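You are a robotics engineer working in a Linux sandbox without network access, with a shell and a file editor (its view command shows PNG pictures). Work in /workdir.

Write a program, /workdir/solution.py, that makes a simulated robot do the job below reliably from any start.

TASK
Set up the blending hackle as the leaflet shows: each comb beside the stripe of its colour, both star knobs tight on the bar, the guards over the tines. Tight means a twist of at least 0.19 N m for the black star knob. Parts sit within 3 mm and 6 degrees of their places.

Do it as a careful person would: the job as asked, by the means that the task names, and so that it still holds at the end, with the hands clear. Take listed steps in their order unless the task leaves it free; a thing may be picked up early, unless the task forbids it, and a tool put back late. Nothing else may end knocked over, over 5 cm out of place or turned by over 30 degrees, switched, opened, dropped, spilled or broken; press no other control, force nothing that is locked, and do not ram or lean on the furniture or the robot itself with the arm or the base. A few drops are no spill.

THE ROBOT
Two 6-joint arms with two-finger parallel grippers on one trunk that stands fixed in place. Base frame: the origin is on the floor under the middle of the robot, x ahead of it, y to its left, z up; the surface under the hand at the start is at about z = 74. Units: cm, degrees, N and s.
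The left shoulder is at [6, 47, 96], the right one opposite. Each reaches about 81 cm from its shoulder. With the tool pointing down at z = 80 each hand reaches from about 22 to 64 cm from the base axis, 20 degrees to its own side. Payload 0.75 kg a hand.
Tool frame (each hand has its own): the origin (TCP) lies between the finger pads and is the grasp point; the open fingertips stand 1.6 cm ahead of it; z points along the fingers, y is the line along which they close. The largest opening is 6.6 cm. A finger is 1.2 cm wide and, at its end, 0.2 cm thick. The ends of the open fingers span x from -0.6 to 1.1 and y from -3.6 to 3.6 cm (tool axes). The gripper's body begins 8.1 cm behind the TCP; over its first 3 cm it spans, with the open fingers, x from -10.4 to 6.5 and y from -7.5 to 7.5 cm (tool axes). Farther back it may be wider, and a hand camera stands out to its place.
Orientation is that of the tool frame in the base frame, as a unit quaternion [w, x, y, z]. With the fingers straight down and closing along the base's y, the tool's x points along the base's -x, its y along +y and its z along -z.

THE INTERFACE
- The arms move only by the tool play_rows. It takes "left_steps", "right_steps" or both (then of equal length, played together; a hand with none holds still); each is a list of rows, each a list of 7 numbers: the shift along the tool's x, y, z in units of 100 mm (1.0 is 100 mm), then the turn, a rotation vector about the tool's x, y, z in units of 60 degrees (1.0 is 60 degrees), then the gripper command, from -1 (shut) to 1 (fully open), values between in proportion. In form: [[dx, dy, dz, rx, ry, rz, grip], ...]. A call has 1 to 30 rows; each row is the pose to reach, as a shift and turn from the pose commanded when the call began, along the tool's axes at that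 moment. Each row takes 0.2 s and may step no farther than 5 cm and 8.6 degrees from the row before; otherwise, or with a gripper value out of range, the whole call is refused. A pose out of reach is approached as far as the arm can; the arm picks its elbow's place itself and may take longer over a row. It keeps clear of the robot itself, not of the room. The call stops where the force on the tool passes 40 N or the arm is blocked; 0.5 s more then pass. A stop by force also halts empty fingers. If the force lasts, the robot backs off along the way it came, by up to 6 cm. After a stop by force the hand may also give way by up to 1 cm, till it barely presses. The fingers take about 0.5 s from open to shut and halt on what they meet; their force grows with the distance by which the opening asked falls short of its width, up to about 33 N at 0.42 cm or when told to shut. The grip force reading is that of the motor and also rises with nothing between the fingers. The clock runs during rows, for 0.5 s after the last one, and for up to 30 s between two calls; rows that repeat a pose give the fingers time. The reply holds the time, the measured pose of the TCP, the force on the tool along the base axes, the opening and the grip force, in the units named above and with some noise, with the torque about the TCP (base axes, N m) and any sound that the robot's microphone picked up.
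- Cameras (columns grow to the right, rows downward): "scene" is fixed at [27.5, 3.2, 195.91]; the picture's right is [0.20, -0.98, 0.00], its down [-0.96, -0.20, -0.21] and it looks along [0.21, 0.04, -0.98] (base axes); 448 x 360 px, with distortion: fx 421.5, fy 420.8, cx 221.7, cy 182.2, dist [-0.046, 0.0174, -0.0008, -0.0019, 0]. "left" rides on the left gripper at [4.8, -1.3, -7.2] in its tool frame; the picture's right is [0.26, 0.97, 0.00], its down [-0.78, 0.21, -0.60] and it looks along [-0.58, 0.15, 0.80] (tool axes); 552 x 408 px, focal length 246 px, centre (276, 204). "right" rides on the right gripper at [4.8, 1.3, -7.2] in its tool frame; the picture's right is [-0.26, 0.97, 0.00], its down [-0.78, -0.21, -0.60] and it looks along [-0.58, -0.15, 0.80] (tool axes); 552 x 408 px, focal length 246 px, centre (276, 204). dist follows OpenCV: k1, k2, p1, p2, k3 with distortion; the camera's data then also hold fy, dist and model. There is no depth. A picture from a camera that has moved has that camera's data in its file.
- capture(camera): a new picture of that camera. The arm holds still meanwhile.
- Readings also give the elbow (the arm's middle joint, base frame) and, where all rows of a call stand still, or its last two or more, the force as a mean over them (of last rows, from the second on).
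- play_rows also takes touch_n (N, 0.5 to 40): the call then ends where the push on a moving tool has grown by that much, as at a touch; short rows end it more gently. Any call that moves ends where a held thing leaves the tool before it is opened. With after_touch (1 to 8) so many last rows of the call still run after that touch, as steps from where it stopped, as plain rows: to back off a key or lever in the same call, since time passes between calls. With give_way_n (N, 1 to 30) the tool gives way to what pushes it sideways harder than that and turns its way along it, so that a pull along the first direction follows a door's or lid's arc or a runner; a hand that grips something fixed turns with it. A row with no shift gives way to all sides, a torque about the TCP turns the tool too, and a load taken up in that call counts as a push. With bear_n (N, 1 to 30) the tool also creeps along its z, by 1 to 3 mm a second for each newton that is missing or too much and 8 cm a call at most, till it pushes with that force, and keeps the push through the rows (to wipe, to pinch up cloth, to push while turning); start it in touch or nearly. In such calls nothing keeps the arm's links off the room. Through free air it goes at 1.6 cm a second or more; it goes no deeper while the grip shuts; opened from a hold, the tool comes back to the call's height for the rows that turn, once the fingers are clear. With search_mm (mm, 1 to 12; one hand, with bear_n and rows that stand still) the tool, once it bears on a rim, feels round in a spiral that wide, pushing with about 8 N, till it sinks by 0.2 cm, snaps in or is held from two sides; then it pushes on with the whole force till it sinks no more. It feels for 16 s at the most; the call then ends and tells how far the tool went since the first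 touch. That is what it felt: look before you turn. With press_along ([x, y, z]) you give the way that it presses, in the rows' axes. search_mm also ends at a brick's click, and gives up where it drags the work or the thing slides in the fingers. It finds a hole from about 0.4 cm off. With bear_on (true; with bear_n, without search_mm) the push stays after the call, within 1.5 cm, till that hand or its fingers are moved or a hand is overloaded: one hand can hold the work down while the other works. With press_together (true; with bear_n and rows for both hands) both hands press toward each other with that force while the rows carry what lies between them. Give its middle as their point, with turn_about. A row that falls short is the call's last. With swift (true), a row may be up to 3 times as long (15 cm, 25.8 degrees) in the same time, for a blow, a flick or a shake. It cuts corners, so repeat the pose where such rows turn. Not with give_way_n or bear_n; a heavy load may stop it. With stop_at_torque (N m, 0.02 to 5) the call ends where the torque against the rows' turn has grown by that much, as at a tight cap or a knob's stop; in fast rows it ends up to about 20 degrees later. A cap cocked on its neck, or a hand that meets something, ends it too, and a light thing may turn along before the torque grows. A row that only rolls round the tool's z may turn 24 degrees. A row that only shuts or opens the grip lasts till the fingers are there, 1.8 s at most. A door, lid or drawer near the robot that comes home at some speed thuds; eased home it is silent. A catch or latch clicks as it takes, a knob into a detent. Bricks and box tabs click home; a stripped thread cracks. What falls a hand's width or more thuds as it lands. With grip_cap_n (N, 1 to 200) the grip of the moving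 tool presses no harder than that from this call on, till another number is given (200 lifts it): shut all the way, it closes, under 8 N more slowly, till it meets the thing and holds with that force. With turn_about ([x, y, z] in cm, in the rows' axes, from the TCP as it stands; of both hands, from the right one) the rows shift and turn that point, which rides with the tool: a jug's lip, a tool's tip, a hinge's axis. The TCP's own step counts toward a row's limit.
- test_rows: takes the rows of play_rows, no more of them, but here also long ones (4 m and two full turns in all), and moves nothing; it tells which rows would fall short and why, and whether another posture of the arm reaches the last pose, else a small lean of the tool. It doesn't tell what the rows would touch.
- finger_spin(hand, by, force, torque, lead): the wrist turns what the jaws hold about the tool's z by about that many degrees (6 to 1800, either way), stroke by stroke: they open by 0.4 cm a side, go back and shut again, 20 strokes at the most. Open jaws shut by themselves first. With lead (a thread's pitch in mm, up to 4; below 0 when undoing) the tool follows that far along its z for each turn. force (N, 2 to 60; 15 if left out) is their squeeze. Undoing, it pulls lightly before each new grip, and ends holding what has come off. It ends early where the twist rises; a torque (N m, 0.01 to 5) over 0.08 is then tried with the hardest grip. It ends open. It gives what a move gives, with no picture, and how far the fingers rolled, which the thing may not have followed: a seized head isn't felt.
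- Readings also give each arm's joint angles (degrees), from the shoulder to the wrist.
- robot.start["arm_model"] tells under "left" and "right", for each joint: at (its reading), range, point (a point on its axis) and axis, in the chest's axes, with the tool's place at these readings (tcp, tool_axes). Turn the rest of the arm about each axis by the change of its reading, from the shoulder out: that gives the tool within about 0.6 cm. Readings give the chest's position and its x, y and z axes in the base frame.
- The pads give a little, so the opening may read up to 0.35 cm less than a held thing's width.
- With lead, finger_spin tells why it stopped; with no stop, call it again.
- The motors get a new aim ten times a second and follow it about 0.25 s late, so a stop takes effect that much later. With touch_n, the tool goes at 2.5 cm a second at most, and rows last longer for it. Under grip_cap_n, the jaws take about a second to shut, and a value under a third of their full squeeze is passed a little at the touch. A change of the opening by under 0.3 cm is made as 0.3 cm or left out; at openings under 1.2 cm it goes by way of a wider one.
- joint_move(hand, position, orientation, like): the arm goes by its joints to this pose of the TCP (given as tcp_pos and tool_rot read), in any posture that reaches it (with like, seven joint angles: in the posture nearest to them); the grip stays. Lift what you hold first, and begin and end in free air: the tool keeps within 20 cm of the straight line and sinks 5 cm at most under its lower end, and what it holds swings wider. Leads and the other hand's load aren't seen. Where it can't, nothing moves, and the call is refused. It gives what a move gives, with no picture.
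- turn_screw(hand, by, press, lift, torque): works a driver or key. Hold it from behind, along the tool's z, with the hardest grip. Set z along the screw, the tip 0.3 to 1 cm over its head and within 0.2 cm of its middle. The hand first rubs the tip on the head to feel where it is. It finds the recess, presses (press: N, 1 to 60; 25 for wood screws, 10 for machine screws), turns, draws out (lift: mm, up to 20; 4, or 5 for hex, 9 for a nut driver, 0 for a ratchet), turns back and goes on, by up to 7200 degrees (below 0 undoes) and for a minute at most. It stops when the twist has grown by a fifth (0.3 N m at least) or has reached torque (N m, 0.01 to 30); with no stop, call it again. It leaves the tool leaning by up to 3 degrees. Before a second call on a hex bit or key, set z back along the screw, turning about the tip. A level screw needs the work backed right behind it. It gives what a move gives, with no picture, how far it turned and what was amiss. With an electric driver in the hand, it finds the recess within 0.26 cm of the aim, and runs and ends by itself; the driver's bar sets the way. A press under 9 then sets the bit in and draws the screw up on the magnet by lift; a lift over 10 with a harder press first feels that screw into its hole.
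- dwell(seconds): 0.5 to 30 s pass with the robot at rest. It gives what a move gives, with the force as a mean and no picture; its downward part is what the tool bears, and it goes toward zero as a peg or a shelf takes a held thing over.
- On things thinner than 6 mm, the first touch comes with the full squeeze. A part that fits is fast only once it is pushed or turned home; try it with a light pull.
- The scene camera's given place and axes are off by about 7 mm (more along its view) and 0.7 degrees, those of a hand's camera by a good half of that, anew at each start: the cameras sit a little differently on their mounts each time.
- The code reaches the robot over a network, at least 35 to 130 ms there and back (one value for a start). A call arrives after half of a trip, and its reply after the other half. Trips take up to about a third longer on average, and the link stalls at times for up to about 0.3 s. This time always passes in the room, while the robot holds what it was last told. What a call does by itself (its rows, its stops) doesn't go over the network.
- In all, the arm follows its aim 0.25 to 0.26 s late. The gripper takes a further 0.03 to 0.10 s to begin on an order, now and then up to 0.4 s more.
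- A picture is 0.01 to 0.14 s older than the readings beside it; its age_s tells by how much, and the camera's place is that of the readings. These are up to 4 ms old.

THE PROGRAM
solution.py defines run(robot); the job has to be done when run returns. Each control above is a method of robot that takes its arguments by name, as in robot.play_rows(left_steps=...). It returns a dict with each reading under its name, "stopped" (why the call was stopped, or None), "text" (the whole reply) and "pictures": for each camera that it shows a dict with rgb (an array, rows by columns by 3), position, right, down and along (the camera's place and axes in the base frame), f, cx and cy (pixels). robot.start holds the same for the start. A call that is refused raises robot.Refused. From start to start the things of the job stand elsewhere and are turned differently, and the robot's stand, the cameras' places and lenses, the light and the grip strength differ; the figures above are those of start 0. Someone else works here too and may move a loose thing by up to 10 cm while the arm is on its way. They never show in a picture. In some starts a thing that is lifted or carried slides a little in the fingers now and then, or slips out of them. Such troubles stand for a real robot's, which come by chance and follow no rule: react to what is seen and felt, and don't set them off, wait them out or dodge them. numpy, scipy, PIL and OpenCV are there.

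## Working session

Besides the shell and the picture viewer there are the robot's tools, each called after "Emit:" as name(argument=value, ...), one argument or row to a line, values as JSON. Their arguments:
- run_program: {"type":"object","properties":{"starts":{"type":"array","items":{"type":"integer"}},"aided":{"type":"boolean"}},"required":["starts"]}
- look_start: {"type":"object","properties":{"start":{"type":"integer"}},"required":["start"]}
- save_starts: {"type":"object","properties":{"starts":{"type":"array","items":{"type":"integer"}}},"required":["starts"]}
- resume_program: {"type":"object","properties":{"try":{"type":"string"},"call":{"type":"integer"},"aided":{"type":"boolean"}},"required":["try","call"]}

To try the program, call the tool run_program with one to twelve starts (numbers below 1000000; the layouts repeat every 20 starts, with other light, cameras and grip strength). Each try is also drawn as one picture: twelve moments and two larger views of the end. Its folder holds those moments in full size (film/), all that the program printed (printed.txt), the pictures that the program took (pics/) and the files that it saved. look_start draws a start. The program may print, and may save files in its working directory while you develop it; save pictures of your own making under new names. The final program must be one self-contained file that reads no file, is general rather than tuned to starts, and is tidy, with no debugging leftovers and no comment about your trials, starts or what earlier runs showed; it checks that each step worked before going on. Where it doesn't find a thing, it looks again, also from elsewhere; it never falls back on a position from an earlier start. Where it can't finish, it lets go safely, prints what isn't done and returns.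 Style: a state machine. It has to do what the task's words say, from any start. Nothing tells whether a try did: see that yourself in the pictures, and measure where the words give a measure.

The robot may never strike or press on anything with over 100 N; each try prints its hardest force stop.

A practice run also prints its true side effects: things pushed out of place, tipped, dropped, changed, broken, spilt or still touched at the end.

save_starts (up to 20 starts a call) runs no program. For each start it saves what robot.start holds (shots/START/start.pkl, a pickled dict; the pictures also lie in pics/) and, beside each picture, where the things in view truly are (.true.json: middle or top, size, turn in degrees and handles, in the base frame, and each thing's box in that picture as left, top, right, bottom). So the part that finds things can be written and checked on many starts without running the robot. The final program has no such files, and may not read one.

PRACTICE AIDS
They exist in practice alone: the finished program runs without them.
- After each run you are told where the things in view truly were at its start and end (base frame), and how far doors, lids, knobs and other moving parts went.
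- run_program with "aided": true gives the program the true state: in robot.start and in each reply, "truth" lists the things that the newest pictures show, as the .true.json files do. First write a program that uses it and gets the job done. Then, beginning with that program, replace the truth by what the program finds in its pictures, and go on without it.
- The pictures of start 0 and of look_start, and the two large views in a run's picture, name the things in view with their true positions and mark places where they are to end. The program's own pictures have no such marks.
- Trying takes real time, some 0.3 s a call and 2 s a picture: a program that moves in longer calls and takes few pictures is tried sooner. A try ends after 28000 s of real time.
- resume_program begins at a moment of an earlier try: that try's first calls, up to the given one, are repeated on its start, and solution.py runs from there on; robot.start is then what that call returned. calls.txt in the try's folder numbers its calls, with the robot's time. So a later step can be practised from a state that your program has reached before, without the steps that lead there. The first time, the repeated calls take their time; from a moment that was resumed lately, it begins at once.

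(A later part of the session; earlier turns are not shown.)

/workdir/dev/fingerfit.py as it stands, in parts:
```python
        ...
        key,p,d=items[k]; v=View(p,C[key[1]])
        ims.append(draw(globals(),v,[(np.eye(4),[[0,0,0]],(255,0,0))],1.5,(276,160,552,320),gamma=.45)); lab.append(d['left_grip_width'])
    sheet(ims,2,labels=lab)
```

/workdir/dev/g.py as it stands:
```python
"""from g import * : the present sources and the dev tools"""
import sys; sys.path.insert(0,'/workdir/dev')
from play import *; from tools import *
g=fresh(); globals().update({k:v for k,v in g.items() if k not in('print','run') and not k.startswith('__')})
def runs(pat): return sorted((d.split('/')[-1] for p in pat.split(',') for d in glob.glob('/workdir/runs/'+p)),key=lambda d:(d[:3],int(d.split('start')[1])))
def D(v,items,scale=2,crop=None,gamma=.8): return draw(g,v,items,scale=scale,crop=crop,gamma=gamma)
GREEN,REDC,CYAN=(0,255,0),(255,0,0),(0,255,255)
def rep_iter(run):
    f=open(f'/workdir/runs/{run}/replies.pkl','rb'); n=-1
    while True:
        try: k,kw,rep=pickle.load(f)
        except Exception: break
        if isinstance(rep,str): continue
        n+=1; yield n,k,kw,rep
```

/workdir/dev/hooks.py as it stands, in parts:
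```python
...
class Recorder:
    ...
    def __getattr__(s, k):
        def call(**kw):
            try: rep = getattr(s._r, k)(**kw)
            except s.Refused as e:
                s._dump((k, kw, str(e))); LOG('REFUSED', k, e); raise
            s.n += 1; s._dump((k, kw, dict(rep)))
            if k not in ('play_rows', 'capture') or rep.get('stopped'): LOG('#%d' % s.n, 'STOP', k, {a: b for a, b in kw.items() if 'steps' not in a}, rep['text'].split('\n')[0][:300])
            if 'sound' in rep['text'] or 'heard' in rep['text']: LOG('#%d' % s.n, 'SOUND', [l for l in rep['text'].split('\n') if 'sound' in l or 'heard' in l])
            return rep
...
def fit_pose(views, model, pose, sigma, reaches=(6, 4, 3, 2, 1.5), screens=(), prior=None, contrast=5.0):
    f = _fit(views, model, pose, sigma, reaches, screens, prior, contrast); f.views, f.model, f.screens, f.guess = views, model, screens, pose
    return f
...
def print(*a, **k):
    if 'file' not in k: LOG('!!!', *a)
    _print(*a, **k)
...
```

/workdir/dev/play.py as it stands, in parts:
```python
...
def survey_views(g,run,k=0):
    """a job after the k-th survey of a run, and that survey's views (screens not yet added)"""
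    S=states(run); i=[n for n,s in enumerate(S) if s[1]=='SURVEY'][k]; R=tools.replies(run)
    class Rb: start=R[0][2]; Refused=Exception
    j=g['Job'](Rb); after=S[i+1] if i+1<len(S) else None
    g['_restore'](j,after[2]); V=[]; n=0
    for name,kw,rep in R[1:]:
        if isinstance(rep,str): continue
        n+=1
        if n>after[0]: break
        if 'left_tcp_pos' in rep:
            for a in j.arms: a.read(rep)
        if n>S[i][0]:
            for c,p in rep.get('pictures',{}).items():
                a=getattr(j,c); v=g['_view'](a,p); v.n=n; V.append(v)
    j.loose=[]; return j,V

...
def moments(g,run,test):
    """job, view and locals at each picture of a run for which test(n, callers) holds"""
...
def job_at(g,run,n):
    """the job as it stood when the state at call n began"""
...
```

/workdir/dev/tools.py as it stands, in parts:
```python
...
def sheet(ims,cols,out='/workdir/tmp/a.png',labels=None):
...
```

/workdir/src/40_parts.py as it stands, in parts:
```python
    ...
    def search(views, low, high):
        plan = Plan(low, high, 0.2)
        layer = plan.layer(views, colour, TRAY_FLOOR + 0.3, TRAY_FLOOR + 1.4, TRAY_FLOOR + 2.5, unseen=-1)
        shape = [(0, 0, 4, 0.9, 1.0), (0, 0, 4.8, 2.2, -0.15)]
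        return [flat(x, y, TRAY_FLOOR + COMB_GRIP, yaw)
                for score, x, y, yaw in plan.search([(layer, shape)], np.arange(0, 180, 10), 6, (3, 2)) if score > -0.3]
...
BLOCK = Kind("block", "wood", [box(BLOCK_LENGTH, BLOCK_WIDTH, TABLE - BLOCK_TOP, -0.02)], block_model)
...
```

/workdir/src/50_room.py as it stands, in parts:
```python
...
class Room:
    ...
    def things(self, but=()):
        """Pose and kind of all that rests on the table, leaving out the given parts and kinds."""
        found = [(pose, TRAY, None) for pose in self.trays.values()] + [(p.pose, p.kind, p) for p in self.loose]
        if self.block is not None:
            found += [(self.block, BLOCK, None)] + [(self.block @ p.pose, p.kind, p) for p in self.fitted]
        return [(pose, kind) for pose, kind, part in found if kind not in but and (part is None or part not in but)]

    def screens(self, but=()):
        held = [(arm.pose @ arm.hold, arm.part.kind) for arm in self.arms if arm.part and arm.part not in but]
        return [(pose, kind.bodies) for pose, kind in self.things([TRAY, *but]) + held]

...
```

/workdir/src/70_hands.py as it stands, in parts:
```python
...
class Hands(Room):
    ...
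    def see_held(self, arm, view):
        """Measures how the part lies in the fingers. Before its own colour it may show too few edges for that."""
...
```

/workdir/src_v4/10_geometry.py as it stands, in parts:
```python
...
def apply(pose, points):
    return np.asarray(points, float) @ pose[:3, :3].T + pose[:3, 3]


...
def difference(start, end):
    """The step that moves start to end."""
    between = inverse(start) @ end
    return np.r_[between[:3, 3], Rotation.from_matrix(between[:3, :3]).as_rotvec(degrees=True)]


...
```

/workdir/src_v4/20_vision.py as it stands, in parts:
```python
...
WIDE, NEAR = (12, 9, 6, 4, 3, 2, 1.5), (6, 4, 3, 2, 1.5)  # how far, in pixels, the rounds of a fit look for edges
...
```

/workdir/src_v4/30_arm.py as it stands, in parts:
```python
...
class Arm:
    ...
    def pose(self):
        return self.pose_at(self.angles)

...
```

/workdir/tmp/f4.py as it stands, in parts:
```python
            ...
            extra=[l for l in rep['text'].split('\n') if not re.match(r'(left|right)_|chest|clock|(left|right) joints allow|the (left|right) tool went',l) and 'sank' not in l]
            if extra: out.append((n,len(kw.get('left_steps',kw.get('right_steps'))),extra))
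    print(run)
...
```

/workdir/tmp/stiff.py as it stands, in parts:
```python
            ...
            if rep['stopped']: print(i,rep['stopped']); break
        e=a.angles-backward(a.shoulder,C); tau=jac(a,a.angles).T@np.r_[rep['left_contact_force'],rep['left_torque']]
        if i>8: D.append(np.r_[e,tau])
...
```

```bash
cd /workdir && cat > tmp/c.py <<'E'
import sys; sys.path.insert(0,'dev')
from g import *
for run,a,b in (('025_start116',148,151),('025_start117',281,284),('025_start104',171,174),('025_start115',151,154)):
    for n,k,kw,rep in rep_iter(run):
        if a<=n<=b and k=='play_rows':
            print(run,n,rep['left_tcp_pos'],rep['left_joint angles'],rep['left_contact_force'],rep['left_grip_width'],len(kw['left_steps']),np.array(kw['left_steps'][-1][:6])*[10,10,10,60,60,60])
        if n>b: break
E
python tmp/c.py
```

```text
025_start116 148 [39.4, 6.77, 96.25] [49.0, 32.3, 0.0, 61.6, 3.3, 82.4, -54.7] [4.5, -4.2, -2.4] 0.14 24 [ -3.04 -39.24 -11.17   7.64  -1.13  67.3 ]
025_start116 150 [39.64, 6.02, 85.8] [51.1, 38.0, 0.0, 72.0, -1.5, 65.3, -51.8] [2.2, -3.9, 18.4] 0.17 11 [ 1.25 -0.43 13.2  -0.91  4.93 -0.15]
025_start116 151 [61.48, 40.17, 82.8] [8.3, 46.9, 0.0, 61.6, -4.0, 67.5, -26.0] [7.0, -1.0, 26.0] 0.17 27 [ 38.26  12.42   4.26  -0.93   5.93 -67.67]
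025_start117 281 [40.58, -1.96, 96.34] [53.4, 46.7, 0.0, 36.4, 4.3, 84.7, -35.9] [-8.4, 11.0, -2.3] 0.18 22 [-18.41 -30.74  -7.13   2.99  -4.47  25.4 ]
025_start117 283 [41.44, -2.51, 87.83] [53.1, 51.1, 0.0, 44.4, 4.2, 73.2, -36.8] [-8.2, 15.7, 18.2] 0.22 10 [ 2.11 -0.74 11.21  2.08  2.86 -0.26]
025_start117 284 [60.65, 26.4, 82.56] [19.1, 49.2, 0.0, 58.0, 5.2, 63.9, -46.5] [-2.5, 0.3, 26.9] 0.19 25 [ 29.92  19.29   1.31  -3.18   3.79 -25.35]
025_start104 171 [39.83, 0.84, 85.98] [53.3, 45.8, 0.0, 57.4, 1.3, 70.1, -27.8] [2.8, -1.5, 14.3] 0.17 10 [ 1.02  0.15 11.34 -2.21  1.96 -0.38]
025_start104 173 [39.88, 0.58, 85.96] [53.4, 45.4, 0.0, 58.3, 1.5, 68.4, -27.9] [-6.6, 10.5, 21.2] 0.17 5 [ 0.24 -0.39  1.65  0.58  0.48  0.11]
025_start104 174 [56.85, 43.34, 83.38] [5.3, 34.9, 0.0, 83.0, -3.8, 55.3, 9.0] [0.1, -1.5, 28.2] 0.14 30 [ 40.12  22.8   -0.56  -8.27   5.01 -82.93]
025_start115 151 [37.66, -1.63, 96.31] [55.9, 45.8, 0.0, 37.6, 2.9, 89.3, -15.3] [-9.5, 14.9, -4.5] 0.14 24 [ -1.29 -39.89  -8.24   6.45   1.99  41.05]
025_start115 153 [38.21, -2.09, 93.23] [55.9, 42.6, 0.0, 49.8, 2.5, 75.9, -14.6] [-7.5, 9.9, -2.5] 0.14 9 [ 1.38  0.11  9.49 -0.3   0.4  -1.48]
025_start115 154 [57.33, 32.53, 83.81] [14.5, 38.5, 0.0, 75.5, 3.8, 58.6, -15.8] [1.4, -0.8, 3.9] 0.14 26 [ 27.95  29.74   4.19  -5.89   4.54 -41.05]
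```

```bash
cd /workdir && sed -n '/^class View/,/^class Plan/p' src/20_vision.py
```

```text
class View:
    """A picture without distortion, its camera's pose and the bodies that may hide things in it."""

    def __init__(self, picture, pose, gains=1.0):
        self.f, self.centre = picture["f"], np.array([picture["cx"], picture["cy"]])
        rgb = np.ascontiguousarray(picture["rgb"])
        if picture.get("dist") is not None:
            lens, ideal = (np.array([[self.f, 0, self.centre[0]], [0, fy, self.centre[1]], [0, 0, 1]])
                           for fy in (picture.get("fy", self.f), self.f))
            rgb = cv2.undistort(rgb, lens, np.array(picture["dist"], float), None, ideal)
        self.rgb = np.minimum(rgb * gains, 255 * np.min(gains)).astype(np.float32)
        self.size = np.array(rgb.shape[1::-1])
        self.pose = pose
        self.screens = []
        self.shades = {}

    @property
    def eye(self):
        return self.pose[:3, 3]

    def move_to(self, pose):
        change = pose @ inverse(self.pose)
        self.pose, self.screens = pose, [(change @ place, bodies) for place, bodies in self.screens]

    def hide(self, screens):
        self.screens, self.shades = self.screens + screens, {}

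    def project(self, points):
        local = apply(inverse(self.pose), points)
        depth = local[..., 2:]
        return np.where(depth > 0.3, self.f * local[..., :2] / np.maximum(depth, 0.3) + self.centre, -1e4)

    def rays(self, pixels):
        pixels = (np.asarray(pixels, float) - self.centre) / self.f
        return np.concatenate([pixels, np.ones_like(pixels[..., :1])], -1) @ self.pose[:3, :3].T

    def on_level(self, pixels, z):
        rays = self.rays(pixels)
        return self.eye + rays * (z - self.eye[2]) / np.minimum(rays[..., 2:], -1e-3)

    def inside(self, pixels, border=3):
        return ((pixels >= border) & (pixels <= self.size - 1 - border)).all(-1)

    def sample(self, image, pixels):
        maps = pixels.astype(np.float32).reshape(len(pixels), -1, 2)
        values = cv2.remap(image, maps, None, cv2.INTER_LINEAR, borderMode=cv2.BORDER_REPLICATE)
        return values.reshape(pixels.shape[:-1] + image.shape[2:])

    def shows(self, points, screens=()):
        """Which points lie in the picture with no known body before them."""
        shown = self.inside(self.project(points))
        for pose, bodies in [*self.screens, *screens]:
            back = inverse(pose)
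            eye, local = apply(back, self.eye), apply(back, points)
            for body in bodies:
                enter, leave = body.pierce(eye, local)
                shown &= ~((enter < leave) & (enter < 0.995) & (leave > 0))
        return shown

    def cover(self, screens):
        """A mask of the pixels that these bodies cover."""
        mask = np.zeros(self.rgb.shape[:2], np.uint8)
        for pose, bodies in screens:
            for body in bodies:
                pixels = self.project(apply(pose, body.corners))
                pixels = pixels[pixels[:, 0] > -1e4]
                if len(pixels) > 2:
                    hull = cv2.convexHull((pixels * 4).round().astype(np.int32))
                    cv2.fillConvexPoly(mask, hull, 1, shift=2)
        return mask > 0

    def shade(self, name):
        """A map from -1 to 1 of how well each pixel has the named colour."""
        if not self.shades:
            logs = np.log(cv2.GaussianBlur(self.rgb, (0, 0), 0.7) + 8)
            warm, green = logs[..., 0] - logs[..., 2], logs[..., 1] - (logs[..., 0] + logs[..., 2]) / 2
            light = np.exp(logs @ GREY.astype(np.float32))
            red = ramp(green, -0.13, -0.27) * ramp(warm, 0.25, 0.45)
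            plain = ramp(np.abs(warm), 0.26, 0.14)
            table = plain * ramp(green, 0.035, 0.065)
            self.shades = {"red": red, "blue": ramp(warm, -0.15, -0.4), "wood": ramp(warm, 0.2, 0.38) * (1 - red),
                           "table": table, "grey": plain - table, "black": ramp(light, 135, 95) * plain,
                           "light": ramp(light, 40, 280), "free": ~self.cover(self.screens)}
        return 2 * self.shades[name].astype(np.float32) - 1


def ramp(values, none, full):
    return np.clip((values - none) / (full - none), 0, 1)


class Plan:
```

```bash
cd /workdir && sed -n '/^def edge_rows/,$p' src/20_vision.py | sed -n '/^class Fit/,$p'; grep -n "^WIDE\|^NEAR\|WIDE =\|NEAR =" src/*.py; sed -n '/^def draw/,/^def /p' dev/tools.py; sed -n '/^def sheet/,/^def /p' dev/tools.py
```

```text
class Fit:
    """A fitted pose, how many edge samples agree with it, how many were expected, and its covariance."""

    def __init__(self, pose, count, expected, covariance):
        self.pose, self.count, self.expected, self.covariance = pose, count, expected, covariance
        self.share = count / max(expected, 1)

    def worth(self):
        return self.count * self.share ** 2


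def fit_pose(views, model, pose, sigma, reaches=NEAR, screens=(), prior=None, contrast=5.0):
    """Moves the pose till the model's edges lie on those of the views.

    model(eye) gives the edge samples; sigma tells how far the pose may stray from the prior, in its own axes."""
    prior = pose if prior is None else prior
    stiffness = 1 / np.asarray(sigma, float) ** 2
    for reach in reaches:
        slopes, offsets, expected = [np.zeros((0, 6))], [np.zeros(0)], 0
        for view in views:
            rows = model(apply(inverse(pose), view.eye))
            rows = rows[view.shows(apply(pose, rows[:, :3]), screens)]
            if len(rows) == 0:
                continue
            pixels, normal, offset, found = match_edges(view, pose, rows, reach, contrast)
            change = [view.project(apply(moved(pose, 1e-3 * step), rows[:, :3])) - pixels for step in np.eye(6)]
            slopes.append(np.einsum("knd,nd->nk", 1e3 * np.array(change), normal)[found])
            offsets.append(offset[found])
            expected += len(rows)
        slopes, offsets = np.vstack(slopes), np.concatenate(offsets)
        step, strayed = np.zeros(6), difference(prior, pose)
        for scale in np.geomspace(reach, max(reach / 5, 0.35), 5):
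            weight = 2 / (1 + ((offsets - slopes @ step) / scale) ** 2) ** 2 / max(scale, 1.0) ** 2
            information = slopes.T @ (slopes * weight[:, None]) + np.diag(stiffness)
            step = np.linalg.solve(information, slopes.T @ (weight * offsets) - stiffness * strayed)
        pose = moved(pose, step)
    count = int((np.abs(offsets - slopes @ step) < 0.8).sum())
    return Fit(pose, count, expected, np.linalg.inv(information))


def best_fit(views, model, guesses, sigma, reaches, screens=(), enough=0.85):
    """The best of the fits from several first guesses."""
    fits = []
    for guess in guesses:
        fits.append(fit_pose(views, model, guess, sigma, reaches, screens))
        if fits[-1].share > enough and fits[-1].count > 15:
            break
    return max(fits, key=Fit.worth)
src/20_vision.py:5:WIDE, NEAR = (12, 9, 6, 4, 3, 2, 1.5), (6, 4, 3, 2, 1.5)  # how far, in pixels, the rounds of a fit look for edges
src/90_job.py:7:NEAR_SEAT = 0.22  # a knob that is seen no higher over its seat may be on the bar
def draw(g, view, items, scale=2, crop=None, rot=True, gamma=1.0):
    """items: (pose, rows or model, colour)"""
    cv2=g['cv2']
    im=cv2.resize((255*(np.clip(view.rgb,0,255)/255)**gamma).astype('u1'),None,fx=scale,fy=scale,interpolation=cv2.INTER_CUBIC)
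    allp=[]
    for it in items:
        pose,model,col=it[:3]; screens=it[3] if len(it)>3 else ()
        rows=model(g['apply'](g['inverse'](pose),view.eye)) if callable(model) else np.array(model,float)
        P=g['apply'](pose,rows[:,:3])
        if callable(model): P=P[view.shows(P,screens)]
        px=view.project(P); allp.append(px)
        for u in (px+.5)*scale-.5:
            if abs(u).max()<5000: cv2.circle(im,(int(u[0]*16),int(u[1]*16)),int(16*(1 if scale<4 else 1.5)),col,-1,cv2.LINE_AA,4)
    if crop is not None:
        if np.isscalar(crop):
            c=np.vstack(allp).mean(0) if len(np.vstack(allp)) else view.centre; crop=(c[0],c[1],crop,crop)
        w,h=int(crop[2]*scale),int(crop[3]*scale)
        im=cv2.getRectSubPix(im,(w,h),(float(round(crop[0]*scale)),float(round(crop[1]*scale))))
    return im[::-1,::-1].copy() if rot else im
def sheet(ims,cols,out='/workdir/tmp/a.png',labels=None):
def sheet(ims,cols,out='/workdir/tmp/a.png',labels=None):
    import cv2
    h=max(i.shape[0] for i in ims); w=max(i.shape[1] for i in ims)
    W=np.zeros(((len(ims)+cols-1)//cols*h,cols*w,3),'u1')
    for k,i in enumerate(ims):
        i=np.ascontiguousarray(i)
        if labels: cv2.putText(i,str(labels[k]),(3,14),0,.5,(255,255,0),1,cv2.LINE_AA)
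        W[k//cols*h:k//cols*h+i.shape[0],k%cols*w:k%cols*w+i.shape[1]]=i
    cv2.imwrite(out,W[...,::-1])
def replies(run):
```

```bash
cd /workdir && cat > tmp/c.py <<'E'
import sys; sys.path.insert(0,'dev')
from g import *
ims=[];L=[]
for run,n0 in (('025_start116',149),('025_start117',282),('025_start104',170),('025_start115',152)):
    for j,v,loc in moments(g,run,lambda n,c:n==n0):
        arm=j.left; k=arm.part.kind; h0=arm.hold; sc=j.screens([arm.part])
        f=fit_pose([v],k.model,arm.pose@h0,k.play,WIDE[-3:],sc,arm.pose@arm.taken)
        j.see_held(arm,v)
        print(run,f.share,f.count,f.expected,difference(h0,arm.hold))
        ims.append(D(v,[(arm.pose@h0,k.model,GREEN),(arm.pose@arm.hold,k.model,REDC)],3,130)); L.append(run)
    g['_replies'].cache_clear() if '_replies' in g else None
sheet(ims,4,labels=L)
E
python tmp/c.py && echo ok
```

```text
025_start116 0.6388888888888888 46 72 [ 0.28  0.18  2.57  2.27  4.23 -0.61]
025_start117 0.5903614457831325 49 83 [ 0.34  0.09  1.76  1.23 -1.38 -0.17]
025_start104 0.6973684210526315 53 76 [-0.71 -0.17  2.   -2.06 -1.82 -0.57]
025_start115 0.6438356164383562 47 73 [ 0.05  0.02  0.16  0.34  0.14 -1.33]
ok
```

View /workdir/tmp/a.png

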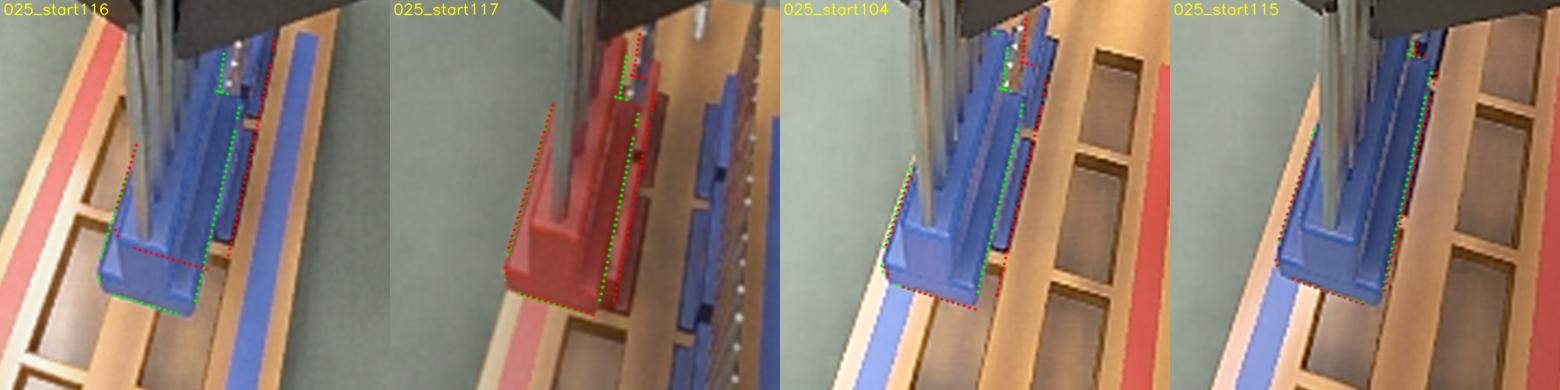

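```bash
cd /workdir && grep -H "see_held" runs/02[345]_*/log.txt | grep "moved \[ *-\?0\. *-\?0\. *-\?0\. *-\?0\. *-\?0\. *-\?0\. *\]" | cut -c6-90; echo; grep -h "see_held" runs/025_*/log.txt | awk '{k=$7; if ($7=="blue"||$7=="red") k="comb"; b=int($4*10); c[k" "b]++} END {for (x in c) print x, c[x]}' | sort | tr '\n' ';'
```

```text
023_start0/log.txt:  see_held #109l share 0.81 n 72 blue comb moved [0. 0. 0. 0. 0. 0
023_start0/log.txt:  see_held #134l share 0.79 n 71 blue comb moved [0. 0. 0. 0. 0. 0
023_start0/log.txt:  see_held #168l share 0.89 n 66 blue comb moved [0. 0. 0. 0. 0. 0
023_start0/log.txt:  see_held #310l share 0.80 n 113 bar moved [0. 0. 0. 0. 0. 0.]
023_start0/log.txt:  see_held #484l share 0.78 n 67 knob moved [0. 0. 0. 0. 0. 0.]
023_start0/log.txt:  see_held #486l share 0.74 n 68 knob moved [0. 0. 0. 0. 0. 0.]
023_start10/log.txt:  see_held #119l share 0.81 n 63 blue comb moved [0. 0. 0. 0. 0. 
023_start10/log.txt:  see_held #423l share 0.77 n 82 knob moved [0. 0. 0. 0. 0. 0.]
023_start10/log.txt:  see_held #521l share 0.79 n 87 knob moved [0. 0. 0. 0. 0. 0.]
023_start10/log.txt:  see_held #557l share 0.78 n 80 knob moved [0. 0. 0. 0. 0. 0.]
023_start10/log.txt:  see_held #665l share 0.79 n 81 knob moved [0. 0. 0. 0. 0. 0.]
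023_start10/log.txt:  see_held #795l share 0.76 n 83 knob moved [0. 0. 0. 0. 0. 0.]
023_start10/log.txt:  see_held #831l share 0.81 n 86 knob moved [0. 0. 0. 0. 0. 0.]
023_start10/log.txt:  see_held #987l share 0.80 n 87 knob moved [0. 0. 0. 0. 0. 0.]
023_start10/log.txt:  see_held #1155l share 0.83 n 88 knob moved [0. 0. 0. 0. 0. 0.]
023_start10/log.txt:  see_held #1443l share 0.81 n 88 knob moved [0. 0. 0. 0. 0. 0.]
023_start10/log.txt:  see_held #1767l share 0.75 n 82 knob moved [0. 0. 0. 0. 0. 0.]
023_start10/log.txt:  see_held #1815l share 0.81 n 88 knob moved [0. 0. 0. 0. 0. 0.]
023_start10/log.txt:  see_held #1817l share 0.72 n 79 knob moved [0. 0. 0. 0. 0. 0.]
023_start10/log.txt:  see_held #2247l share 0.82 n 90 knob moved [0. 0. 0. 0. 0. 0.]
023_start10/log.txt:  see_held #2439l share 0.83 n 86 knob moved [0. 0. 0. 0. 0. 0.]
023_start10/log.txt:  see_held #2679l share 0.81 n 86 knob moved [0. 0. 0. 0. 0. 0.]
023_start10/log.txt:  see_held #2693l share 0.78 n 81 knob moved [0. 0. 0. 0. 0. 0.]
023_start10/log.txt:  see_held #2921l share 0.78 n 81 knob moved [0. 0. 0. 0. 0. 0.]
023_start10/log.txt:  see_held #3027l share 0.80 n 86 knob moved [0. 0. 0. 0. 0. 0.]
023_start10/log.txt:  see_held #3231l share 0.85 n 88 knob moved [0. 0. 0. 0. 0. 0.]
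023_start10/log.txt:  see_held #3233l share 0.83 n 86 knob moved [0. 0. 0. 0. 0. 0.]
023_start10/log.txt:  see_held #3281l share 0.82 n 76 knob moved [0. 0. 0. 0. 0. 0.]
023_start10/log.txt:  see_held #3389l share 0.79 n 86 knob moved [0. 0. 0. 0. 0. 0.]
023_start10/log.txt:  see_held #3579l share 0.83 n 86 knob moved [0. 0. 0. 0. 0. 0.]
023_start10/log.txt:  see_held #3603l share 0.81 n 89 knob moved [0. 0. 0. 0. 0. 0.]
023_start10/log.txt:  see_held #3615l share 0.80 n 84 knob moved [0. 0. 0. 0. 0. 0.]
023_start10/log.txt:  see_held #3627l share 0.87 n 92 knob moved [0. 0. 0. 0. 0. 0.]
023_start10/log.txt:  see_held #3701l share 0.86 n 91 knob moved [0. 0. 0. 0. 0. 0.]
023_start10/log.txt:  see_held #3951l share 0.81 n 87 knob moved [0. 0. 0. 0. 0. 0.]
023_start10/log.txt:  see_held #3977l share 0.77 n 82 knob moved [0. 0. 0. 0. 0. 0.]
023_start10/log.txt:  see_held #4047l share 0.82 n 90 knob moved [0. 0. 0. 0. 0. 0.]
023_start10/log.txt:  see_held #4275l share 0.79 n 85 knob moved [0. 0. 0. 0. 0. 0.]
023_start10/log.txt:  see_held #4299l share 0.79 n 84 knob moved [0. 0. 0. 0. 0. 0.]
023_start10/log.txt:  see_held #4419l share 0.84 n 91 knob moved [0. 0. 0. 0. 0. 0.]
023_start10/log.txt:  see_held #4601l share 0.78 n 83 knob moved [0. 0. 0. 0. 0. 0.]
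023_start10/log.txt:  see_held #4827l share 0.82 n 88 knob moved [0. 0. 0. 0. 0. 0.]
023_start10/log.txt:  see_held #4829l share 0.80 n 86 knob moved [0. 0. 0. 0. 0. 0.]
023_start10/log.txt:  see_held #4997l share 0.77 n 86 knob moved [0. 0. 0. 0. 0. 0.]
023_start10/log.txt:  see_held #5345l share 0.78 n 84 knob moved [0. 0. 0. 0. 0. 0.]
023_start10/log.txt:  see_held #5453l share 0.84 n 95 knob moved [0. 0. 0. 0. 0. 0.]
023_start10/log.txt:  see_held #5489l share 0.78 n 83 knob moved [0. 0. 0. 0. 0. 0.]
023_start10/log.txt:  see_held #5537l share 0.79 n 87 knob moved [0. 0. 0. 0. 0. 0.]
023_start10/log.txt:  see_held #5609l share 0.78 n 83 knob moved [0. 0. 0. 0. 0. 0.]
023_start10/log.txt:  see_held #5787l share 0.85 n 92 knob moved [0. 0. 0. 0. 0. 0.]
023_start10/log.txt:  see_held #5789l share 0.81 n 85 knob moved [0. 0. 0. 0. 0. 0.]
023_start10/log.txt:  see_held #5933l share 0.79 n 84 knob moved [0. 0. 0. 0. 0. 0.]
023_start10/log.txt:  see_held #5955l share 0.83 n 89 knob moved [0. 0. 0. 0. 0. 0.]
023_start10/log.txt:  see_held #6231l share 0.85 n 93 knob moved [0. 0. 0. 0. 0. 0.]
023_start10/log.txt:  see_held #6257l share 0.84 n 92 knob moved [0. 0. 0. 0. 0. 0.]
023_start10/log.txt:  see_held #6627l share 0.81 n 85 knob moved [0. 0. 0. 0. 0. 0.]
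023_start10/log.txt:  see_held #6629l share 0.83 n 86 knob moved [0. 0. 0. 0. 0. 0.]
023_start10/log.txt:  see_held #6785l share 0.81 n 87 knob moved [0. 0. 0. 0. 0. 0.]
023_start10/log.txt:  see_held #6809l share 0.82 n 75 knob moved [0. 0. 0. 0. 0. 0.]
023_start10/log.txt:  see_held #6843l share 0.85 n 82 knob moved [0. 0. 0. 0. 0. 0.]
023_start10/log.txt:  see_held #7061l share 0.82 n 89 knob moved [0. 0. 0. 0. 0. 0.]
023_start10/log.txt:  see_held #7085l share 0.82 n 87 knob moved [0. 0. 0. 0. 0. 0.]
023_start10/log.txt:  see_held #7203l share 0.78 n 83 knob moved [0. 0. 0. 0. 0. 0.]
023_start10/log.txt:  see_held #7229l share 0.80 n 89 knob moved [0. 0. 0. 0. 0. 0.]
023_start10/log.txt:  see_held #7265l share 0.74 n 76 knob moved [0. 0. 0. 0. 0. 0.]
023_start10/log.txt:  see_held #7359l share 0.78 n 85 knob moved [0. 0. 0. 0. 0. 0.]
023_start10/log.txt:  see_held #7503l share 0.76 n 84 knob moved [0. 0. 0. 0. 0. 0.]
023_start10/log.txt:  see_held #7623l share 0.83 n 95 knob moved [0. 0. 0. 0. 0. 0.]
023_start11/log.txt:  see_held #110l share 0.84 n 53 blue comb moved [0. 0. 0. 0. 0. 
023_start11/log.txt:  see_held #118l share 0.85 n 77 blue comb moved [0. 0. 0. 0. 0. 
023_start11/log.txt:  see_held #145l share 0.79 n 52 blue comb moved [0. 0. 0. 0. 0. 
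023_start11/log.txt:  see_held #147l share 0.81 n 64 blue comb moved [0. 0. 0. 0. 0. 
023_start11/log.txt:  see_held #203l share 0.87 n 55 red comb moved [0. 0. 0. 0. 0. 0
023_start11/log.txt:  see_held #207l share 0.88 n 67 red comb moved [0. 0. 0. 0. 0. 0
023_start11/log.txt:  see_held #228l share 0.84 n 54 red comb moved [0. 0. 0. 0. 0. 0
023_start11/log.txt:  see_held #230l share 0.91 n 72 red comb moved [0. 0. 0. 0. 0. 0
023_start11/log.txt:  see_held #264r share 0.83 n 140 bar moved [0. 0. 0. 0. 0. 0.]
023_start13/log.txt:  see_held #198l share 0.77 n 77 red comb moved [0. 0. 0. 0. 0. 0
023_start2/log.txt:  see_held #348r share 0.82 n 64 knob moved [0. 0. 0. 0. 0. 0.]
023_start3/log.txt:  see_held #133l share 0.77 n 51 blue comb moved [0. 0. 0. 0. 0. 0
023_start3/log.txt:  see_held #135l share 0.97 n 73 blue comb moved [0. 0. 0. 0. 0. 0
023_start4/log.txt:  see_held #134l share 0.70 n 45 blue comb moved [0. 0. 0. 0. 0. 0
023_start4/log.txt:  see_held #136l share 0.88 n 63 blue comb moved [0. 0. 0. 0. 0. 0
023_start6/log.txt:  see_held #688l share 0.86 n 160 guard moved [0. 0. 0. 0. 0. 0.]
023_start7/log.txt:  see_held #164l share 0.84 n 81 blue comb moved [0. 0. 0. 0. 0. 0
023_start7/log.txt:  see_held #172l share 0.86 n 83 blue comb moved [0. 0. 0. 0. 0. 0
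023_start7/log.txt:  see_held #190l share 0.78 n 65 blue comb moved [0. 0. 0. 0. 0. 0
023_start7/log.txt:  see_held #276l share 0.98 n 89 red comb moved [0. 0. 0. 0. 0. 0.
023_start8/log.txt:  see_held #348r share 0.82 n 75 knob moved [0. 0. 0. 0. 0. 0.]
023_start8/log.txt:  see_held #351r share 0.84 n 70 knob moved [0. 0. 0. 0. 0. 0.]
024_start0/log.txt:  see_held #170l share 0.93 n 70 blue comb moved [0. 0. 0. 0. 0. 0
024_start10/log.txt:  see_held #26r share 0.82 n 77 knob moved [0. 0. 0. 0. 0. 0.]
024_start10/log.txt:  see_held #595r share 0.74 n 67 knob moved [0. 0. 0. 0. 0. 0.]
024_start11/log.txt:  see_held #158l share 0.78 n 64 blue comb moved [0. 0. 0. 0. 0. 
024_start11/log.txt:  see_held #179l share 0.76 n 52 blue comb moved [0. 0. 0. 0. 0. 
024_start11/log.txt:  see_held #181l share 0.85 n 70 blue comb moved [0. 0. 0. 0. 0. 
024_start11/log.txt:  see_held #210l share 0.75 n 51 blue comb moved [0. 0. 0. 0. 0. 
024_start11/log.txt:  see_held #212l share 0.88 n 70 blue comb moved [0. 0. 0. 0. 0. 
024_start11/log.txt:  see_held #280l share 0.84 n 54 red comb moved [0. 0. 0. 0. 0. 0
024_start11/log.txt:  see_held #282l share 0.96 n 74 red comb moved [0. 0. 0. 0. 0. 0
024_start11/log.txt:  see_held #301l share 0.88 n 50 red comb moved [0. 0. 0. 0. 0. 0
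024_start11/log.txt:  see_held #303l share 0.94 n 65 red comb moved [0. 0. 0. 0. 0. 0
024_start11/log.txt:  see_held #327r share 0.83 n 49 bar moved [0. 0. 0. 0. 0. 0.]
024_start13/log.txt:  see_held #442l share 0.90 n 77 blue comb moved [0. 0. 0. 0. 0. 
024_start13/log.txt:  see_held #444l share 0.06 n 5 blue comb moved [0. 0. 0. 0. 0. 0
024_start13/log.txt:  see_held #447l share 0.00 n 0 blue comb moved [0. 0. 0. 0. 0. 0
024_start13/log.txt:  see_held #480l share 0.77 n 53 blue comb moved [0. 0. 0. 0. 0. 
024_start13/log.txt:  see_held #483l share 0.72 n 55 blue comb moved [0. 0. 0. 0. 0. 
024_start13/log.txt:  see_held #485l share 0.83 n 24 blue comb moved [0. 0. 0. 0. 0. 
024_start13/log.txt:  see_held #487l share 0.88 n 28 blue comb moved [0. 0. 0. 0. 0. 
024_start13/log.txt:  see_held #538l share 0.74 n 52 blue comb moved [0. 0. 0. 0. 0. 
024_start13/log.txt:  see_held #541l share 0.73 n 55 blue comb moved [0. 0. 0. 0. 0. 
024_start13/log.txt:  see_held #543l share 0.83 n 19 blue comb moved [0. 0. 0. 0. 0. 
024_start13/log.txt:  see_held #545l share 1.00 n 36 blue comb moved [0. 0. 0. 0. 0. 
024_start4/log.txt:  see_held #554r share 0.80 n 82 knob moved [0. 0. 0. 0. 0. 0.]
025_start102/log.txt:  see_held #369r share 0.74 n 49 bar moved [0. 0. 0. 0. 0. 0.]
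025_start102/log.txt:  see_held #912r share 0.96 n 104 guard moved [0. 0. 0. 0. 0. 0.
025_start104/log.txt:  see_held #170l share 0.76 n 58 blue comb moved [0. 0. 0. 0. 0.
025_start104/log.txt:  see_held #175l share 0.95 n 82 blue comb moved [0. 0. 0. 0. 0.
025_start113/log.txt:  see_held #288r share 0.83 n 58 bar moved [0. 0. 0. 0. 0. 0.]
025_start114/log.txt:  see_held #71l share 0.86 n 72 blue comb moved [0. 0. 0. 0. 0. 
025_start114/log.txt:  see_held #73l share 0.87 n 67 blue comb moved [0. 0. 0. 0. 0. 
025_start115/log.txt:  see_held #115l share 0.85 n 82 blue comb moved [0. 0. 0. 0. 0.
025_start115/log.txt:  see_held #152l share 0.75 n 55 blue comb moved [0. 0. 0. 0. 0.
025_start115/log.txt:  see_held #210l share 0.74 n 53 blue comb moved [0. 0. 0. 0. 0.
025_start115/log.txt:  see_held #250l share 0.73 n 61 red comb moved [0. 0. 0. 0. 0. 
025_start115/log.txt:  see_held #558r share 0.79 n 71 knob moved [0. 0. 0. 0. 0. 0.]
025_start115/log.txt:  see_held #793r share 0.94 n 131 guard moved [0. 0. 0. 0. 0. 0.
025_start116/log.txt:  see_held #38l share 0.78 n 77 knob moved [0. 0. 0. 0. 0. 0.]
025_start116/log.txt:  see_held #149l share 0.74 n 48 blue comb moved [0. 0. 0. 0. 0.
025_start116/log.txt:  see_held #152l share 0.90 n 65 blue comb moved [0. 0. 0. 0. 0.
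025_start117/log.txt:  see_held #190l share 0.79 n 68 blue comb moved [0. 0. 0. 0. 0.
025_start117/log.txt:  see_held #192l share 0.81 n 64 blue comb moved [0. 0. 0. 0. 0.
025_start117/log.txt:  see_held #196l share 0.85 n 68 blue comb moved [0. 0. 0. 0. 0.
025_start117/log.txt:  see_held #198l share 0.86 n 63 blue comb moved [0. 0. 0. 0. 0.
025_start117/log.txt:  see_held #282l share 0.72 n 64 red comb moved [0. 0. 0. 0. 0. 
025_start117/log.txt:  see_held #285l share 0.86 n 71 red comb moved [0. 0. 0. 0. 0. 
025_start118/log.txt:  see_held #305l share 0.75 n 57 blue comb moved [0. 0. 0. 0. 0.
025_start118/log.txt:  see_held #307l share 0.82 n 54 blue comb moved [0. 0. 0. 0. 0.
025_start118/log.txt:  see_held #311l share 0.93 n 37 blue comb moved [0. 0. 0. 0. 0.
025_start118/log.txt:  see_held #313l share 0.88 n 63 blue comb moved [0. 0. 0. 0. 0.
025_start118/log.txt:  see_held #389l share 0.83 n 63 red comb moved [0. 0. 0. 0. 0. 
025_start118/log.txt:  see_held #393l share 0.83 n 57 red comb moved [0. 0. 0. 0. 0. 
025_start118/log.txt:  see_held #397l share 0.89 n 31 red comb moved [0. 0. 0. 0. 0. 
025_start118/log.txt:  see_held #613r share 0.82 n 56 bar moved [0. 0. 0. 0. 0. 0.]
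025_start118/log.txt:  see_held #709r share 0.85 n 58 bar moved [0. 0. 0. 0. 0. 0.]

bar 10 1;bar 4 1;bar 6 4;bar 7 8;bar 8 86;bar 9 96;comb 10 13;comb 4 1;comb 5 8;comb 6 22;comb 7 49;comb 8 172;comb 9 175;guard 10 3;guard 8 22;guard 9 68;knob 10 2;knob 6 8;knob 7 48;knob 8 75;knob 9 30;
```

```bash
cd /workdir && for s in 100 102 118; do echo "## $s"; grep -E "PULL|plan|see_block" runs/025_start$s/log.txt | awk '/see_block/{b=$0; next} /plan/{sub(/.*n [0-9]+ /,"",b); sub(/ tilt.*/,"",b); print b, $0; next} {print}' | sed 's/  */ /g' | cut -c1-150 | awk '!/None/ || !s++' | head -48; done | awk '{ if ($1=="pull") printf " -> %s\n",$0; else if ($1=="##") print; else if (last!=$1$2) printf "%s",$0; last=$1$2 }'
```

```text
## 100
[55.25 -1.45 77.6 ] yaw -7 plan fault 0.0 [ 1. -1. 105. 16.] ->  pull PULL [ 1. -1. 105. 16.] lean 12 gone 10.7
[52.53 3.17 77.6 ] yaw -26 plan fault 0.0 [ 1. -1. 105. 8.] ->  pull PULL [ 1. -1. 105. 8.] lean 0 gone 6.2
[50.66 6.82 77.6 ] yaw -37 plan fault 0.0 [ 1. -1. 180. 2.] ->  pull PULL [ 1. -1. 180. 2.] lean 0 gone 2.9
[48.47 7. 77.6 ] yaw -31 plan fault 0.0 [ 1. -1. 90. 2.] ->  pull PULL [ 1. -1. 90. 2.] lean 0 gone 1.6
[48.21 8.07 77.6 ] yaw -35 plan fault 0.0 [ 1. 1. 225. 2.] ->  pull PULL [ 1. 1. 225. 2.] lean 40 gone 0.7
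[46.84 7.29 77.6 ] yaw -42 plan fault 0.0 [ -1. 1. 270. 8.] ->  pull PULL [ -1. 1. 270. 8.] lean 32 gone 8.2
[46.89 5.42 77.6 ] yaw -49 plan fault 0.0 [ -1. 1. 255. 8.] ->  pull PULL [ -1. 1. 255. 8.] lean 28 gone 7.5
[47.48 -0.01 77.6 ] yaw -63 plan fault 0.0 [ -1. 1. 180. 14.] ->  pull PULL [ -1. 1. 180. 14.] lean 12 gone 8.7
[44.58 0.29 77.6 ] yaw -75 plan fault 0.0 [ -1. 1. 180. 8.] ->  pull PULL [ -1. 1. 180. 8.] lean 0 gone 8.2
[40.15 0.96 77.6 ] yaw -93 plan fault 0.0 None## 102
[53.6 2.87 77.6 ] yaw -165 plan fault 0.4 [ -1. 1. 255. 12.] ->  pull PULL [ -1. 1. 255. 12.] lean 10 gone 11.5
[48.68 -3.87 77.6 ] yaw -142 plan fault 0.2 [ 1. -1. 75. 4.] ->  pull PULL [ 1. -1. 75. 4.] lean 36 gone 3.9
[50.29 -1.06 77.6 ] yaw -136 plan fault 0.2 [ -1. 1. 315. 6.] ->  pull PULL [ -1. 1. 315. 6.] lean 0 gone 5.4
[52.19 -3.31 77.6 ] yaw -124 plan fault 0.2 [ 1. -1. 165. 10.] ->  pull PULL [ 1. -1. 165. 10.] lean 28 gone 9.6
[47.17 -2.75 77.6 ] yaw -105 plan fault 0.5 [ 1. -1. 180. 12.] ->  pull PULL [ 1. -1. 180. 12.] lean 8 gone 11.4
[41.1 -3.28 77.6 ] yaw -78 plan fault 0.5 [ -1. 1. 165. 2.] ->  pull PULL [ -1. 1. 165. 2.] lean 0 gone 2.1
[39.85 -2.54 77.6 ] yaw -83 plan fault 0.7 None## 118
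[50.68 4.22 77.6 ] yaw -21 plan fault 0.0 [ -1. -1. 240. 10.] ->  pull PULL [ -1. -1. 240. 10.] lean 26 gone 9.6
[47.42 -0.06 77.6 ] yaw 0 plan fault 0.0 [ 1. -1. 90. 8.] ->  pull PULL [ 1. -1. 90. 8.] lean 0 gone 7.9
[47.48 4.26 77.6 ] yaw -17 plan fault 0.0 [ 1. -1. 75. 4.] ->  pull PULL [ 1. -1. 75. 4.] lean 0 gone 4.2
[48.07 6.37 77.6 ] yaw -27 plan fault 0.0 [ 1. -1. 225. 2.] ->  pull PULL [ 1. -1. 225. 2.] lean 0 gone 1.4
[47.62 5.79 77.6 ] yaw -24 plan fault 0.0 [ 1. -1. 75. 2.] ->  pull PULL [ 1. -1. 75. 2.] lean 0 gone 1.4
[47.66 6.54 77.6 ] yaw -27 plan fault 0.0 [ 1. 1. 225. 2.] ->  pull PULL [ 1. 1. 225. 2.] lean 42 gone 1.4
[47.63 6.1 77.6 ] yaw -29 plan fault 0.1 [ -1. -1. 300. 4.] ->  pull PULL [ -1. -1. 300. 4.] lean 32 gone 8.4
[48.78 4.24 77.6 ] yaw -24 plan fault 0.0 [ -1. -1. 255. 10.] ->  pull PULL [ -1. -1. 255. 10.] lean 24 gone 9.5
[47.23 -0.5 77.6 ] yaw -2 plan fault 0.0 [ -1. -1. 240. 2.] ->  pull PULL [ -1. -1. 240. 2.] lean 0 gone 1.5
[46.98 -1.32 77.6 ] yaw 1 plan fault 0.0 [ -1. -1. 255. 2.] ->  pull PULL [ -1. -1. 255. 2.] lean 0 gone 1.6
[46.65 -2.18 77.6 ] yaw 5 plan fault 0.0 [ 1. -1. 105. 2.] ->  pull PULL [ 1. -1. 105. 2.] lean 6 gone 1.8
[46.28 -1.34 77.6 ] yaw 1 plan fault 0.0 [ -1. 1. 300. 8.] ->  pull PULL [ -1. 1. 300. 8.] lean 40 gone 11.3
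[47.26 -3.24 77.6 ] yaw -7 plan fault 0.0 [ -1. 1. 285. 6.] ->  pull PULL [ -1. 1. 285. 6.] lean 36 gone 9.6
[48.53 -5.73 77.6 ] yaw -19 plan fault 0.0 [ 1. -1. 75. 14.] ->  pull PULL [ 1. -1. 75. 14.] lean 6 gone 13.7
[48.68 2.14 77.6 ] yaw -49 plan fault 0.0 [ -1. 1. 240. 4.]
```

```bash
cd /workdir && for s in 112 114 115 116 117 118; do grep -m1 -o "edge [0-9.]*" runs/025_start$s/log.txt; done; cat > tmp/c.py <<'E'
import sys; sys.path.insert(0,'dev')
from g import *
ims=[]
for n in (43,93,131,177,220):
    j=job_at(g,'025_start118',n); im=np.full((110*4,70*4,3),255,'u1')
    P=lambda p:(np.c_[p[:,0]-15,55-p[:,1]]*4).round().astype(np.int32)
    for pose,kind in j.things():
        cv2.polylines(im,[cv2.convexHull(P(apply(pose,kind.skin)))],True,(200,0,0) if kind is BLOCK else (0,0,0),1)
    cv2.line(im,(int((j.edge-15)*4),0),(int((j.edge-15)*4),440),(0,0,255)); ims.append(im)
sheet(ims,5)
E
python tmp/c.py && echo ok
```

```text
edge 21.6
edge 22.1
edge 21.9
edge 26.9
edge 32.4
edge 31.6
ok
```

View /workdir/tmp/a.png

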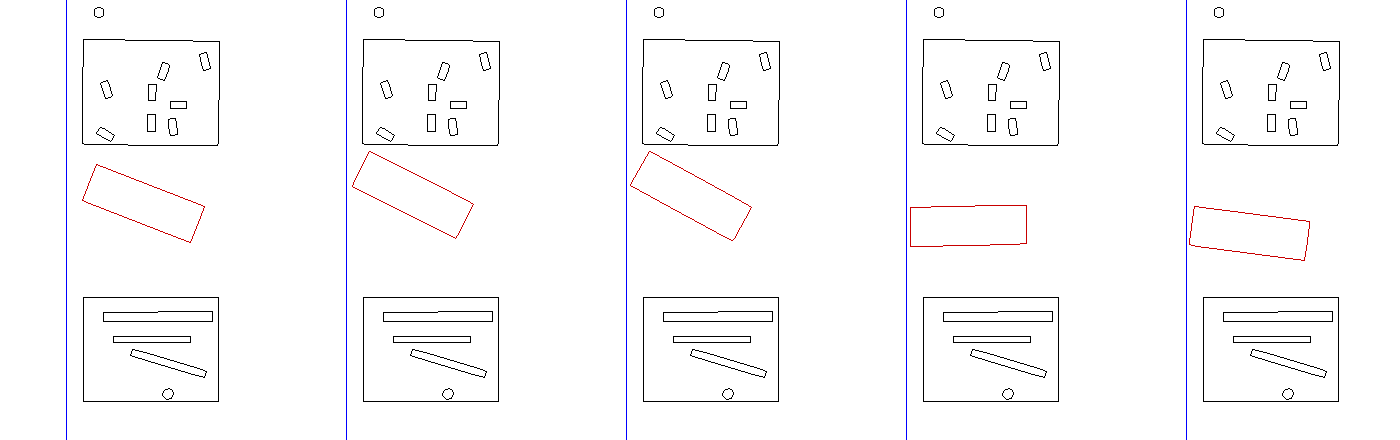

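```bash
cd /workdir && cat > tmp/pulls.py <<'E'
import re,glob,numpy as np
R=[]
for f in glob.glob('/workdir/runs/02[3-9]_*/log.txt'):
    if '024_start13' in f: continue
    b=None; before=None; stop=0
    for l in open(f):
        if l.startswith('=== TOW'): before=None; stop=0; first=True
        if 'STOP play' in l: stop+=1
        m=re.search(r'see_block.*n \d+ \[ *(\S+) +(\S+) +\S+ *\] yaw (\S+)',l)
        if m:
            b=np.array(m.groups(),float)
            if before is None: before=b
        m=re.search(r'PULL \[(.*)\] lean (\d+) gone (\S+)',l)
        if m and float(m[3])>0:
            side,end,h,L=map(float,m[1].split()); way=np.exp(1j*np.radians(h))
            st=lambda b:complex(b[0],b[1])+end*12.2*np.exp(1j*np.radians(b[2]))
            d=(st(b)-st(before))/way; rad=st(before)-complex(6,47*side); out=(way*rad.conjugate()).real/abs(rad)
            ax0,ax1=np.exp(1j*np.radians(before[2])),np.exp(1j*np.radians(b[2])); axm=(ax0+ax1)/abs(ax0+ax1)
            R.append([L,int(m[2]),abs(rad),out,d.real,d.imag,np.angle(ax1/ax0),end*((st(b)-st(before))/axm).imag,stop])
R=np.array(R); np.set_printoptions(precision=2,suppress=True,linewidth=150)
print(len(R),'swing',(R[:,7]**2).sum()/(R[:,7]*R[:,6]).sum(),'resid deg',np.degrees(R[:,6]-R[:,7]/((R[:,7]**2).sum()/(R[:,7]*R[:,6]).sum())).std())
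for a,b in ((0,58),(58,62),(62,66),(66,72)):
    for c,d in ((-1.1,-.7),(-.7,-.3),(-.3,.3),(.3,1)):
        S=R[(R[:,2]>=a)&(R[:,2]<b)&(R[:,3]>=c)&(R[:,3]<d)]
        if len(S): print(a,b,c,d,'n',len(S),'ratio',(S[:,4].sum()/S[:,0].sum()).round(2),'short',(S[:,4]<.6*S[:,0]).sum(),'side sd',S[:,5].std().round(2),'stops',int(S[:,8].sum()))
E
python tmp/pulls.py
```

```text
122 swing 25.04766173599731 resid deg 1.1540401049892492
0 58 -1.1 -0.7 n 39 ratio 0.98 short 0 side sd 0.41 stops 1
0 58 -0.7 -0.3 n 11 ratio 1.02 short 0 side sd 0.13 stops 0
0 58 -0.3 0.3 n 6 ratio 0.97 short 0 side sd 0.25 stops 0
0 58 0.3 1 n 4 ratio 0.93 short 0 side sd 0.15 stops 0
58 62 -1.1 -0.7 n 26 ratio 0.92 short 2 side sd 0.57 stops 4
58 62 -0.3 0.3 n 1 ratio 0.77 short 0 side sd 0.0 stops 0
62 66 -1.1 -0.7 n 3 ratio 0.95 short 0 side sd 0.41 stops 0
62 66 -0.7 -0.3 n 1 ratio 0.95 short 0 side sd 0.0 stops 0
62 66 -0.3 0.3 n 1 ratio 1.06 short 0 side sd 0.0 stops 0
66 72 -1.1 -0.7 n 4 ratio 0.89 short 0 side sd 0.29 stops 1
66 72 -0.7 -0.3 n 5 ratio 0.69 short 1 side sd 0.48 stops 4
66 72 -0.3 0.3 n 21 ratio 1.04 short 2 side sd 0.43 stops 2
```

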